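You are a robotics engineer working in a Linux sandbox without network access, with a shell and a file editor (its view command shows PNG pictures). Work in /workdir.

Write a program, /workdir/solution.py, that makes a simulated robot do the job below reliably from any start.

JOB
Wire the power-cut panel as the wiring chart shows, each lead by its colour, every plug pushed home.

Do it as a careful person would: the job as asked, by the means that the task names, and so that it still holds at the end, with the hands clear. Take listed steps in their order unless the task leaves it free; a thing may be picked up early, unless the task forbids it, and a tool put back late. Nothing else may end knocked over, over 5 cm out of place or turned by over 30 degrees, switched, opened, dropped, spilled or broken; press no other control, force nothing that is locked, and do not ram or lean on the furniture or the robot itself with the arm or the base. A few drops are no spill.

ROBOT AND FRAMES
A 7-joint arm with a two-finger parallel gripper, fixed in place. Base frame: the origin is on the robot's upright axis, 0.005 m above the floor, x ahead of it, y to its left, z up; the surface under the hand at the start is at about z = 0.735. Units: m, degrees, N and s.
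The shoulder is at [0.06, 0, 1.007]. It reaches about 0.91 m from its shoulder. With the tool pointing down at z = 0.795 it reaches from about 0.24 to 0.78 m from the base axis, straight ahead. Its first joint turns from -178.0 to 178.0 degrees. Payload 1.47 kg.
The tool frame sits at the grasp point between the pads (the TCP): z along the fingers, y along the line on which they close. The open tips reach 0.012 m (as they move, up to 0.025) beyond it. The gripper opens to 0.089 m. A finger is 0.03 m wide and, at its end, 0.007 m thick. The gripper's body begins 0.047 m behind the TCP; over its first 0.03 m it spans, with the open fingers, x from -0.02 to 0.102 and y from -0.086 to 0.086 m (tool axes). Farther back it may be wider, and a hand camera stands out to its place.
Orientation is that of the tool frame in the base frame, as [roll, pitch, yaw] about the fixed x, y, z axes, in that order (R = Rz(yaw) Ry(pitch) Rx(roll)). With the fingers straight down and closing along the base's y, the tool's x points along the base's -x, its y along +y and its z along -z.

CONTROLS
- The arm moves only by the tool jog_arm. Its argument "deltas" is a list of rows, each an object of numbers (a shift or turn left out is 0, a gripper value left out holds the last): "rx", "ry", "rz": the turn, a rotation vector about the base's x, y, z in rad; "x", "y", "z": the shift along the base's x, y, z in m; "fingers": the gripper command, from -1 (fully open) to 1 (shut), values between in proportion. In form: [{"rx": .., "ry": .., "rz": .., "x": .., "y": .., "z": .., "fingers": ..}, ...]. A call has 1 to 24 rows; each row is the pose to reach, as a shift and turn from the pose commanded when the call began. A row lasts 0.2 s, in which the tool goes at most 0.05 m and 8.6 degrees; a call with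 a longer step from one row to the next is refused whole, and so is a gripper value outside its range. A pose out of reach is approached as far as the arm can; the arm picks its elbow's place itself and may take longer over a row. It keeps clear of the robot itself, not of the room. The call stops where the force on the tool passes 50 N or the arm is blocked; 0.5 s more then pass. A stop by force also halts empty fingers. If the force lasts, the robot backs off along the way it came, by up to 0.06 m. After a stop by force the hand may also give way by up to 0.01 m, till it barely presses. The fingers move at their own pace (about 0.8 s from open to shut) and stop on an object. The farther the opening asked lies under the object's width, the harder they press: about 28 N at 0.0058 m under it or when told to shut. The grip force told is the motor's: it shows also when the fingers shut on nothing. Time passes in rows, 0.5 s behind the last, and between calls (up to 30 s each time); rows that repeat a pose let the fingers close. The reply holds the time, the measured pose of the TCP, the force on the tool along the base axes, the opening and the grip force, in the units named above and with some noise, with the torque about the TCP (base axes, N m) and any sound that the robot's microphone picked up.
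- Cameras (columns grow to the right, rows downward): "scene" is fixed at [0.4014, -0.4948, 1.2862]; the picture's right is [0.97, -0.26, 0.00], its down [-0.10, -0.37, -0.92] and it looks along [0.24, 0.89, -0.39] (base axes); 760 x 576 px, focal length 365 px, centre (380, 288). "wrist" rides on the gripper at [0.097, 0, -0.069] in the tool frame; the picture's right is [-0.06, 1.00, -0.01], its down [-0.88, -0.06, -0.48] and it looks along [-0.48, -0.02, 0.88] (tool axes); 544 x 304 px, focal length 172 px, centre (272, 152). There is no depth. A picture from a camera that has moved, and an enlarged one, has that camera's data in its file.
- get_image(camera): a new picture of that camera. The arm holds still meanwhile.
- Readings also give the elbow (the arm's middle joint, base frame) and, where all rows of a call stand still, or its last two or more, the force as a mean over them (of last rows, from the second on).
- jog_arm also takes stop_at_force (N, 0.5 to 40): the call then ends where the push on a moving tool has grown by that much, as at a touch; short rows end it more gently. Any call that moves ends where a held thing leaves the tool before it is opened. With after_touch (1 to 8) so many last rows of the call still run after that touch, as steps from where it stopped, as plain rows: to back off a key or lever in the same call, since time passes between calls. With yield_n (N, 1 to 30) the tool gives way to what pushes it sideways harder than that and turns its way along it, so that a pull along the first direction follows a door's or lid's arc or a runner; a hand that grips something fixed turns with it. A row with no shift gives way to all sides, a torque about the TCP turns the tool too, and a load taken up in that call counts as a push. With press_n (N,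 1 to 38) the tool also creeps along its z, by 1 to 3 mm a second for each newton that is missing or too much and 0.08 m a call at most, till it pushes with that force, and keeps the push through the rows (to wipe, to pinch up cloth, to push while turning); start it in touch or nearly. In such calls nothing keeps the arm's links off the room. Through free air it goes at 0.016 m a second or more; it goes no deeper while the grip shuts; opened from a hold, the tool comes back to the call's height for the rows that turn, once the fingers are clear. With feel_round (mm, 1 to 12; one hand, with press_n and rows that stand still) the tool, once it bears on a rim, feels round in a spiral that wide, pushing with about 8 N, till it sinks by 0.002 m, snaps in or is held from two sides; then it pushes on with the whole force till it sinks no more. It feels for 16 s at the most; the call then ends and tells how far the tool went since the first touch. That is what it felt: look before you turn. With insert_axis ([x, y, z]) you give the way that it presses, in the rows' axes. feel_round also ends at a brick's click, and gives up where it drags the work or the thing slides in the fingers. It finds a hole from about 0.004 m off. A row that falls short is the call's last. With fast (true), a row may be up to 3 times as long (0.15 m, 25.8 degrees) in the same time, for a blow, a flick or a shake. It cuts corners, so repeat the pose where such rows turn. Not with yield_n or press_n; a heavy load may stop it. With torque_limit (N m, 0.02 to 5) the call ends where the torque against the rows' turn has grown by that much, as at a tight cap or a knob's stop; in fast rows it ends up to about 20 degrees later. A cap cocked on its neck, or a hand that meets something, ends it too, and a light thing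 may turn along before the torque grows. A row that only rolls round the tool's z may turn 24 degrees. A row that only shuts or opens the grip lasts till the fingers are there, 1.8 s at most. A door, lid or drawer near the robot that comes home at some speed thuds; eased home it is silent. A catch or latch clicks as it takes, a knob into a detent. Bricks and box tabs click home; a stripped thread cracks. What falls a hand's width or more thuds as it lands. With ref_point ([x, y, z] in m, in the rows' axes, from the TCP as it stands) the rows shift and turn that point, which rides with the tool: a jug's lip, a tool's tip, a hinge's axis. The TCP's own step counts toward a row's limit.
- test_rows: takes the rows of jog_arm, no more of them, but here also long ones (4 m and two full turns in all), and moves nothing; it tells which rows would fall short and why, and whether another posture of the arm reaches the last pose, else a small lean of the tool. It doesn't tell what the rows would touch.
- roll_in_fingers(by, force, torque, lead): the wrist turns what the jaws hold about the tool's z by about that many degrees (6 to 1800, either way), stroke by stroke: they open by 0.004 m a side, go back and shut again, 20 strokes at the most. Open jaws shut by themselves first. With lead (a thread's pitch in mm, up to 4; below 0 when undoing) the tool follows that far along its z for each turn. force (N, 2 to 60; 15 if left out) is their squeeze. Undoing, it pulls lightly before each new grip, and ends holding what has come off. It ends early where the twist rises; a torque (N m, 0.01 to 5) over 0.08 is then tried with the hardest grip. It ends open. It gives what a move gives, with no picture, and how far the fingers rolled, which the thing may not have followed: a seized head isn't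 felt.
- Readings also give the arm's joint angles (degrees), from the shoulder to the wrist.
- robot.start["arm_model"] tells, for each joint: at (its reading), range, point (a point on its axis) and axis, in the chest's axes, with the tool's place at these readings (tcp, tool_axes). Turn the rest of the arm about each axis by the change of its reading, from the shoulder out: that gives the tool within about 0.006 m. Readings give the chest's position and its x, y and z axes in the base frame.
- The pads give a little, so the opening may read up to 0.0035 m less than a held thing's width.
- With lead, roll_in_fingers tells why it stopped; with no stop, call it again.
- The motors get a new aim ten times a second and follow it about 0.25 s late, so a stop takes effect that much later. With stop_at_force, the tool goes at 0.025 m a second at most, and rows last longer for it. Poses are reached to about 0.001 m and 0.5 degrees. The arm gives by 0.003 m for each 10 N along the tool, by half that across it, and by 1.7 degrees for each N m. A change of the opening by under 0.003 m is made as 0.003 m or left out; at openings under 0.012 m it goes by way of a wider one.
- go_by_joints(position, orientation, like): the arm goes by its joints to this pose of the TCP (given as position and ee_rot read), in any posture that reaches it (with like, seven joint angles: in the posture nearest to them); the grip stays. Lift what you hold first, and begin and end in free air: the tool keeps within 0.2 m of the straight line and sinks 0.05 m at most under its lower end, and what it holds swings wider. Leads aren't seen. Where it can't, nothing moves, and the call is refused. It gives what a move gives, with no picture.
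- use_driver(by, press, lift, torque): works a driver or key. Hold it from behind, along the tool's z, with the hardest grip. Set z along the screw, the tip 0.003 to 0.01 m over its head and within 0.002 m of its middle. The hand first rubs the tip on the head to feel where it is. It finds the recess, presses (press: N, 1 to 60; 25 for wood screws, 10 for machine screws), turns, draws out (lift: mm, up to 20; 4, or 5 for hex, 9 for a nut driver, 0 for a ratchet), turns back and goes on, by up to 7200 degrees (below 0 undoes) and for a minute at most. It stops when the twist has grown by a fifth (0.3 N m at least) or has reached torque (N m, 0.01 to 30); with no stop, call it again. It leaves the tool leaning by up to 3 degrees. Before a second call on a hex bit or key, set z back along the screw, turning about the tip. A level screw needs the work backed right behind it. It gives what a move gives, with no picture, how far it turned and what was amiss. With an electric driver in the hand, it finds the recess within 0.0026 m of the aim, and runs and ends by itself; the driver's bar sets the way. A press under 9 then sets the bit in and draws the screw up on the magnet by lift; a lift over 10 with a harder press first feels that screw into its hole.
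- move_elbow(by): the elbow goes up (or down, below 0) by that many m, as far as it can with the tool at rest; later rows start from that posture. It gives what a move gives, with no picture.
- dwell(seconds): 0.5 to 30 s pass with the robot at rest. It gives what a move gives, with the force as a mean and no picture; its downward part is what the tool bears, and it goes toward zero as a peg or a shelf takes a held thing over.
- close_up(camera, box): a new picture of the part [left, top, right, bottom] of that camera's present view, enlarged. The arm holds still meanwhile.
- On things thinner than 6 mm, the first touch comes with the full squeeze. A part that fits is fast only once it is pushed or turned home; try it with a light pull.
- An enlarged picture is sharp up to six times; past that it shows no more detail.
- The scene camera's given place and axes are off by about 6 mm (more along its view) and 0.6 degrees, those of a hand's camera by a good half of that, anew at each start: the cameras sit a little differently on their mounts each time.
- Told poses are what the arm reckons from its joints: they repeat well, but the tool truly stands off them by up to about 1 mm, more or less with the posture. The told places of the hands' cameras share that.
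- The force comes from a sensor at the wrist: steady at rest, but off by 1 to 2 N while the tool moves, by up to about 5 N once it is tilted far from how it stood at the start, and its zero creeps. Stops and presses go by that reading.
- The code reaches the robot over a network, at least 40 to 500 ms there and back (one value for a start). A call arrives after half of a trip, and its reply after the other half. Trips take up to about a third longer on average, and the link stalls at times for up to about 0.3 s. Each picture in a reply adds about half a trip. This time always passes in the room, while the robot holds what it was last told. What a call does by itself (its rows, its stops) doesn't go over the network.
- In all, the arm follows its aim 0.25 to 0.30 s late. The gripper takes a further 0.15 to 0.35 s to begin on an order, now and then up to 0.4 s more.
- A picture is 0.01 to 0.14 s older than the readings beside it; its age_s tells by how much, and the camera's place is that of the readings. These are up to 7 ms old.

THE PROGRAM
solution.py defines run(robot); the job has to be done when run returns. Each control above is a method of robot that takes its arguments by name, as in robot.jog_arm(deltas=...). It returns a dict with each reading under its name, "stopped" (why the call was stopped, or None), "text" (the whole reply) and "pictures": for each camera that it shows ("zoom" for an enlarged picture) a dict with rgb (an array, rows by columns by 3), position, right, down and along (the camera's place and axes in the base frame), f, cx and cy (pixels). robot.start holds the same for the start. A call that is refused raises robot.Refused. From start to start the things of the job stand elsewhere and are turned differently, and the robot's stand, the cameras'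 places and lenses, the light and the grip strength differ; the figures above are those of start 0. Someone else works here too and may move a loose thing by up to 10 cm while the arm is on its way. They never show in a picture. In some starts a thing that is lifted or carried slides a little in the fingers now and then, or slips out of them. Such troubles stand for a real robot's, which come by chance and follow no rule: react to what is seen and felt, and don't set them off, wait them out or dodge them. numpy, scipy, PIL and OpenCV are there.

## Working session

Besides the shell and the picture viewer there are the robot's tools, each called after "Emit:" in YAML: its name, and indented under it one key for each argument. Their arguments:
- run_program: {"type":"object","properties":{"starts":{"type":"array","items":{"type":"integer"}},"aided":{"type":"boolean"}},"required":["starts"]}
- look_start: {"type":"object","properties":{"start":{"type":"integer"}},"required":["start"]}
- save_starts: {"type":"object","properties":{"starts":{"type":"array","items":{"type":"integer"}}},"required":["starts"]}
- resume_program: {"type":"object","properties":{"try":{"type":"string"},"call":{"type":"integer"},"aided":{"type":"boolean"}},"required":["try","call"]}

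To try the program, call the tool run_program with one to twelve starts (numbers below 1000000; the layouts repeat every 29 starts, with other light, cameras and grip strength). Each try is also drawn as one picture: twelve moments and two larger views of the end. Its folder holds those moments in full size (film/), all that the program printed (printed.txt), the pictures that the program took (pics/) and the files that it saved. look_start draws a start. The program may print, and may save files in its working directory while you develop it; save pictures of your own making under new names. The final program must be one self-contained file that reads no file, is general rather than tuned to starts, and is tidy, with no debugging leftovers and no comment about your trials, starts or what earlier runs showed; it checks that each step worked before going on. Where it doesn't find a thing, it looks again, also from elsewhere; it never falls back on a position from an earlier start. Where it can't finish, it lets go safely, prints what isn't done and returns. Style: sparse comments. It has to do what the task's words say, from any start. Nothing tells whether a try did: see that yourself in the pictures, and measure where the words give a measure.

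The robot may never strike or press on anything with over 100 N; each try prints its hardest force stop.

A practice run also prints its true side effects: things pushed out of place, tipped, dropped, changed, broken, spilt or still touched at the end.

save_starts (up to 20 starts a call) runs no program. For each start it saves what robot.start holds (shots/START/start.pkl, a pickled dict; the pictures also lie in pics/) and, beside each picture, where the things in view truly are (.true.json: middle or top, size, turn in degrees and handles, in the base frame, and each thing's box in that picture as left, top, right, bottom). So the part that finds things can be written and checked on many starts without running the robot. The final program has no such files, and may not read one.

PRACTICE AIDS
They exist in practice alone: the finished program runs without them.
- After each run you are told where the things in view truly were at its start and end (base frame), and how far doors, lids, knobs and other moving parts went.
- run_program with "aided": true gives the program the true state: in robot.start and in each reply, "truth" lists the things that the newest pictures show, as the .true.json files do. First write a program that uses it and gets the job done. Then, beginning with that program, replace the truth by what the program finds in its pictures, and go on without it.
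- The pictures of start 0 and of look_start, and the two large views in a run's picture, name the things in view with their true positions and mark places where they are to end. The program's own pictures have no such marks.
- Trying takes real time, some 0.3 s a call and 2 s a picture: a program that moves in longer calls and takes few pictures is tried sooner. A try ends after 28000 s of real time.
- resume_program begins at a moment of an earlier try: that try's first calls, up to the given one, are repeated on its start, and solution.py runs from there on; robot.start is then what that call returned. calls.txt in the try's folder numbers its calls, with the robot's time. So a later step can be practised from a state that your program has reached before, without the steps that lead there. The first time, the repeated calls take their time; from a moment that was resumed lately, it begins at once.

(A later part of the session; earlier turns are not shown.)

View /tmp/final_a.png

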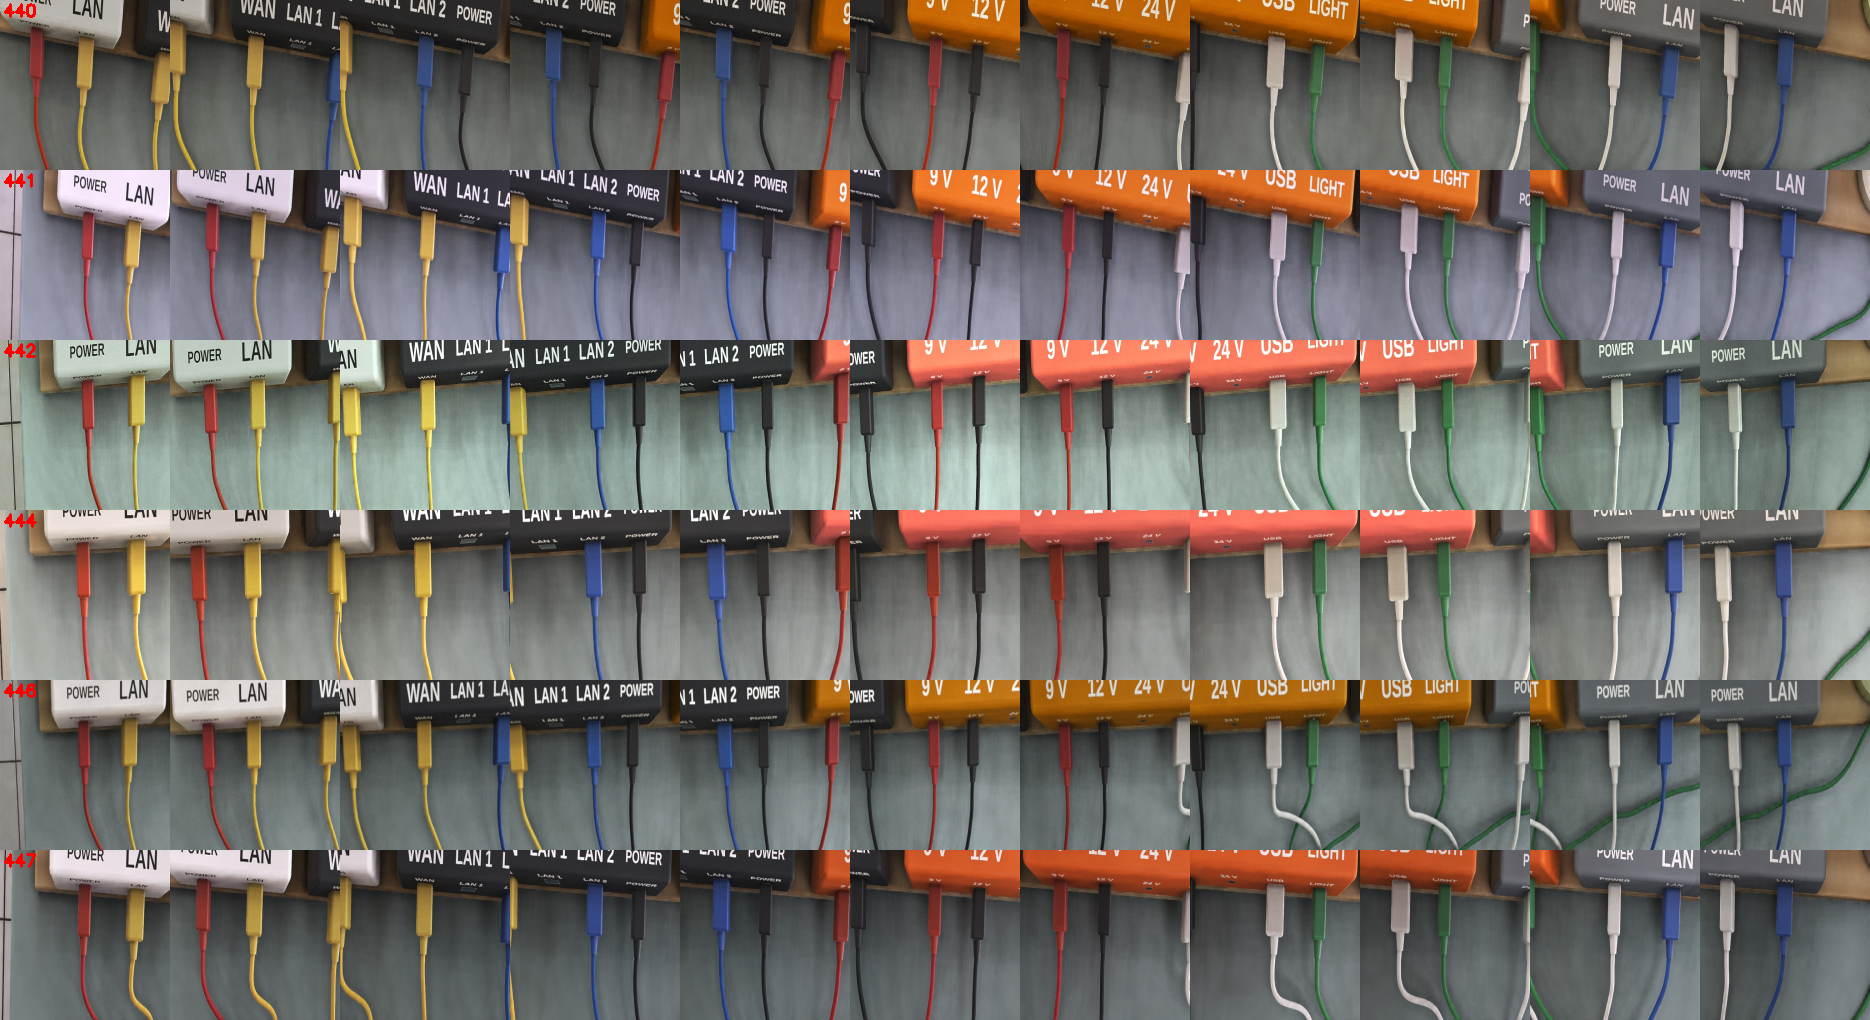

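View /tmp/final_b.png

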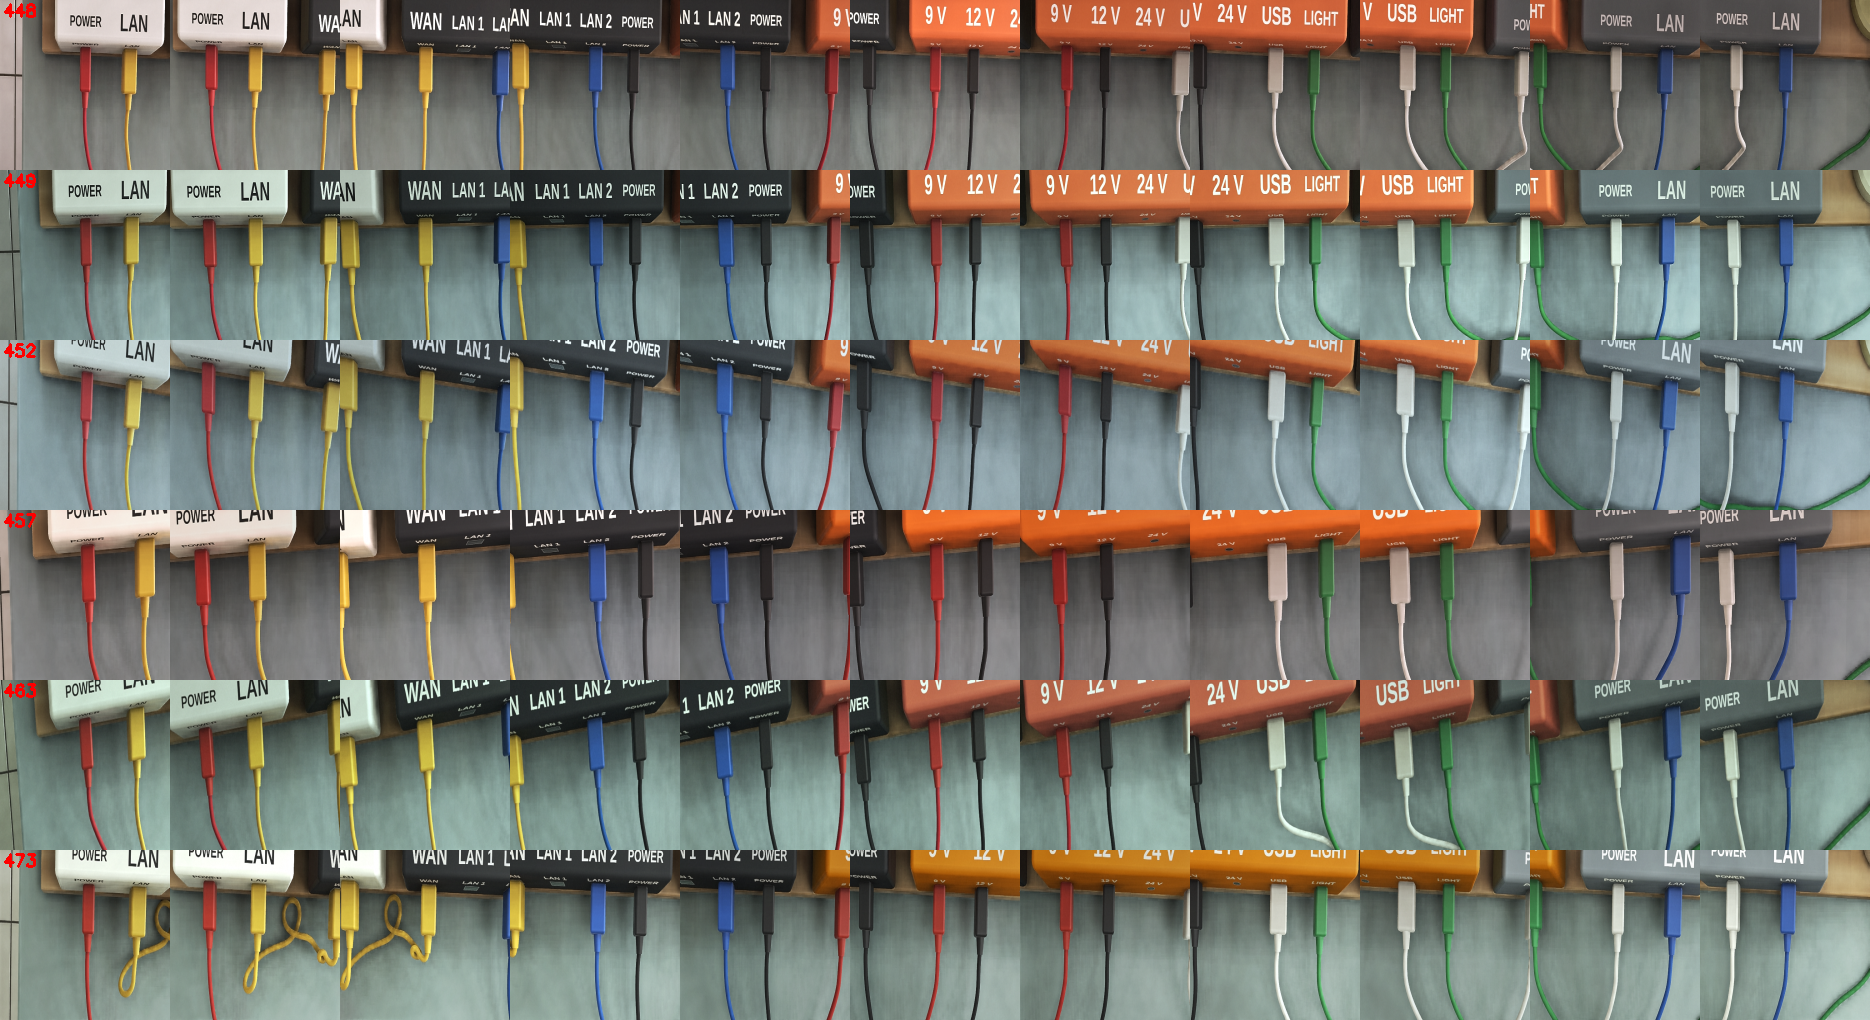

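View /workdir/runs/062_start473/film.png

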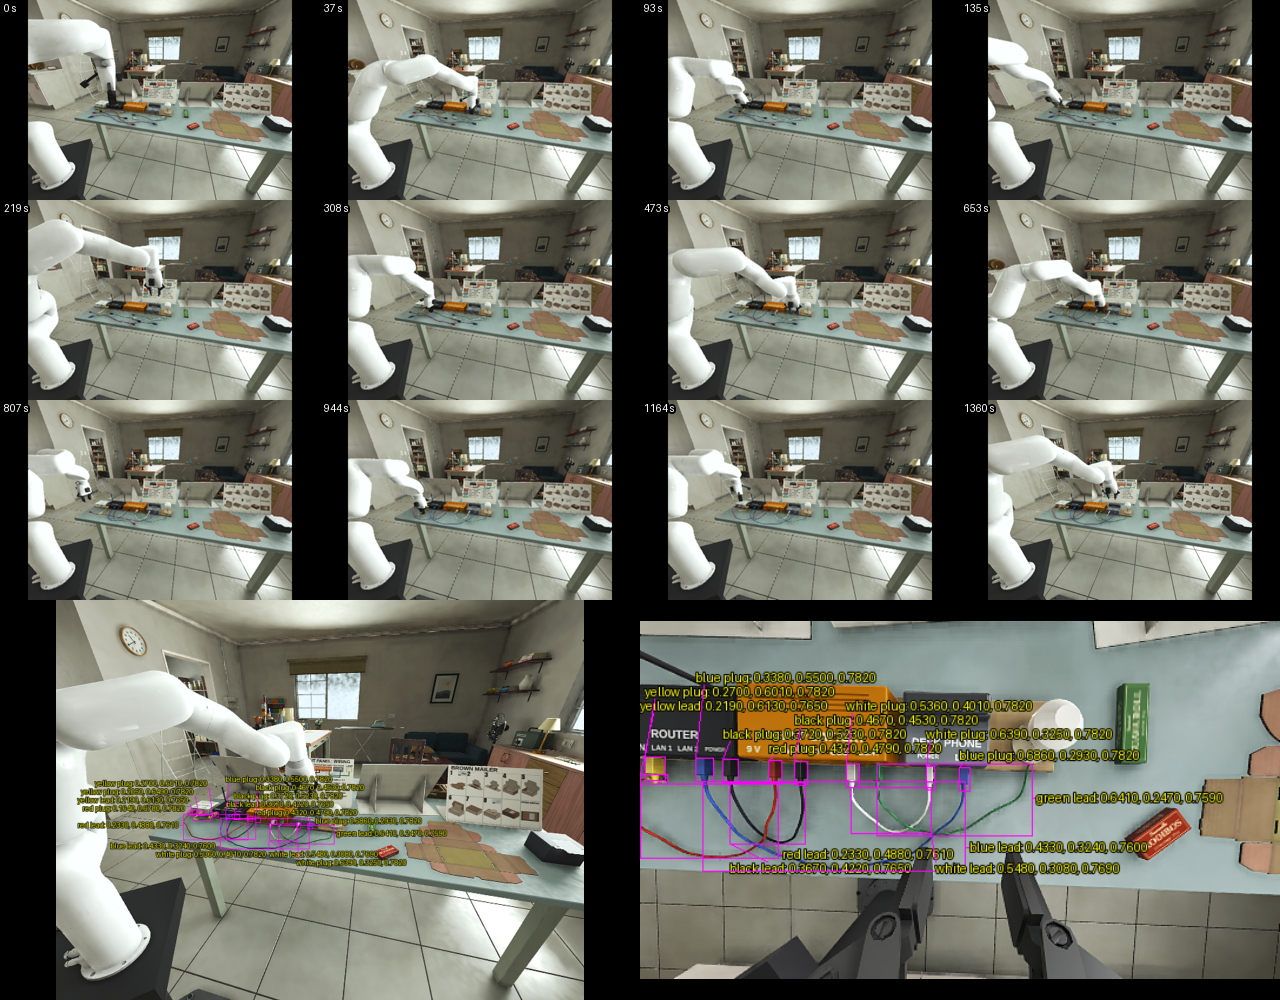

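```bash
cd /workdir && head -c 1500 runs/062_start473/calls.txt; echo; echo ...; for d in runs/062_*; do echo "$d calls=$(wc -l < $d/calls.txt) slip=$(grep -ci 'slip\|slid\|left the\|leaves\|thud' $d/calls.txt)"; done; cat runs/062_*/calls.txt | sed -E 's/[-0-9.]+//g' | cut -c1-140 | sort | uniq -c | sort -rn | head -30
```

```text
1 3.7 s go_by_joints
2 3.8 s get_image
3 7.0 s jog_arm
4 10.7 s go_by_joints
5 10.8 s close_up
6 12.1 s go_by_joints
7 12.2 s close_up
8 14.1 s go_by_joints
9 14.2 s close_up
10 15.4 s go_by_joints
11 15.5 s close_up
12 16.7 s go_by_joints
13 16.8 s close_up
14 18.8 s go_by_joints
15 18.9 s close_up
16 22.4 s go_by_joints
17 22.5 s close_up
18 26.0 s go_by_joints
19 26.1 s close_up
20 29.1 s go_by_joints
21 29.3 s close_up
22 31.2 s go_by_joints
23 31.3 s close_up
24 32.5 s go_by_joints
25 32.6 s close_up
26 33.8 s go_by_joints
27 33.9 s close_up
28 35.9 s go_by_joints
29 36.0 s close_up
30 37.2 s go_by_joints
31 37.3 s close_up
32 44.9 s go_by_joints
33 45.0 s close_up
34 46.5 s go_by_joints
35 46.6 s close_up
36 49.1 s go_by_joints
37 49.2 s close_up
38 50.7 s go_by_joints
39 50.8 s close_up
40 53.4 s go_by_joints
41 59.6 s jog_arm
42 63.2 s jog_arm
43 64.7 s jog_arm
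44 66.3 s go_by_joints
45 66.4 s close_up
46 69.0 s go_by_joints
47 73.5 s jog_arm
48 77.5 s jog_arm
49 79.8 s jog_arm
50 81.5 s jog_arm
51 83.2 s jog_arm
52 86.6 s jog_arm
53 91.5 s jog_arm
54 93.0 s jog_arm
55 94.3 s jog_arm
56 95.9 s jog_arm
57 97.6 s jog_arm
58 99.2 s jog_arm
59 100.9 s jog_arm
60 102.6 s jog_arm
61 104.2 s jog_arm
62 105.9 s jog_arm
63 107.5 s jog_arm
64 109.2 s jog_arm
65 111.5 s jog_arm
66 113.8 s jog_arm
67 118.5 s jog_arm
68 120.0 s go_by_joints
69 120.2 s close_up
70 122.5 s go_by_joints
71 122.6 s close_up
72 124.2 s go_by_joints
73 124.3 s close_up
74 125.9 s go_by_joints
75 126.0 s
...
runs/062_start440 calls=678 slip=0
runs/062_start441 calls=491 slip=0
runs/062_start442 calls=478 slip=0
runs/062_start444 calls=457 slip=0
runs/062_start446 calls=552 slip=0
runs/062_start447 calls=620 slip=0
runs/062_start448 calls=642 slip=0
runs/062_start449 calls=526 slip=0
runs/062_start452 calls=486 slip=0
runs/062_start457 calls=504 slip=0
runs/062_start463 calls=488 slip=0
runs/062_start473 calls=714 slip=0
   3681   s jog_arm
   1583   s go_by_joints
   1360   s close_up
     12   s get_image
```

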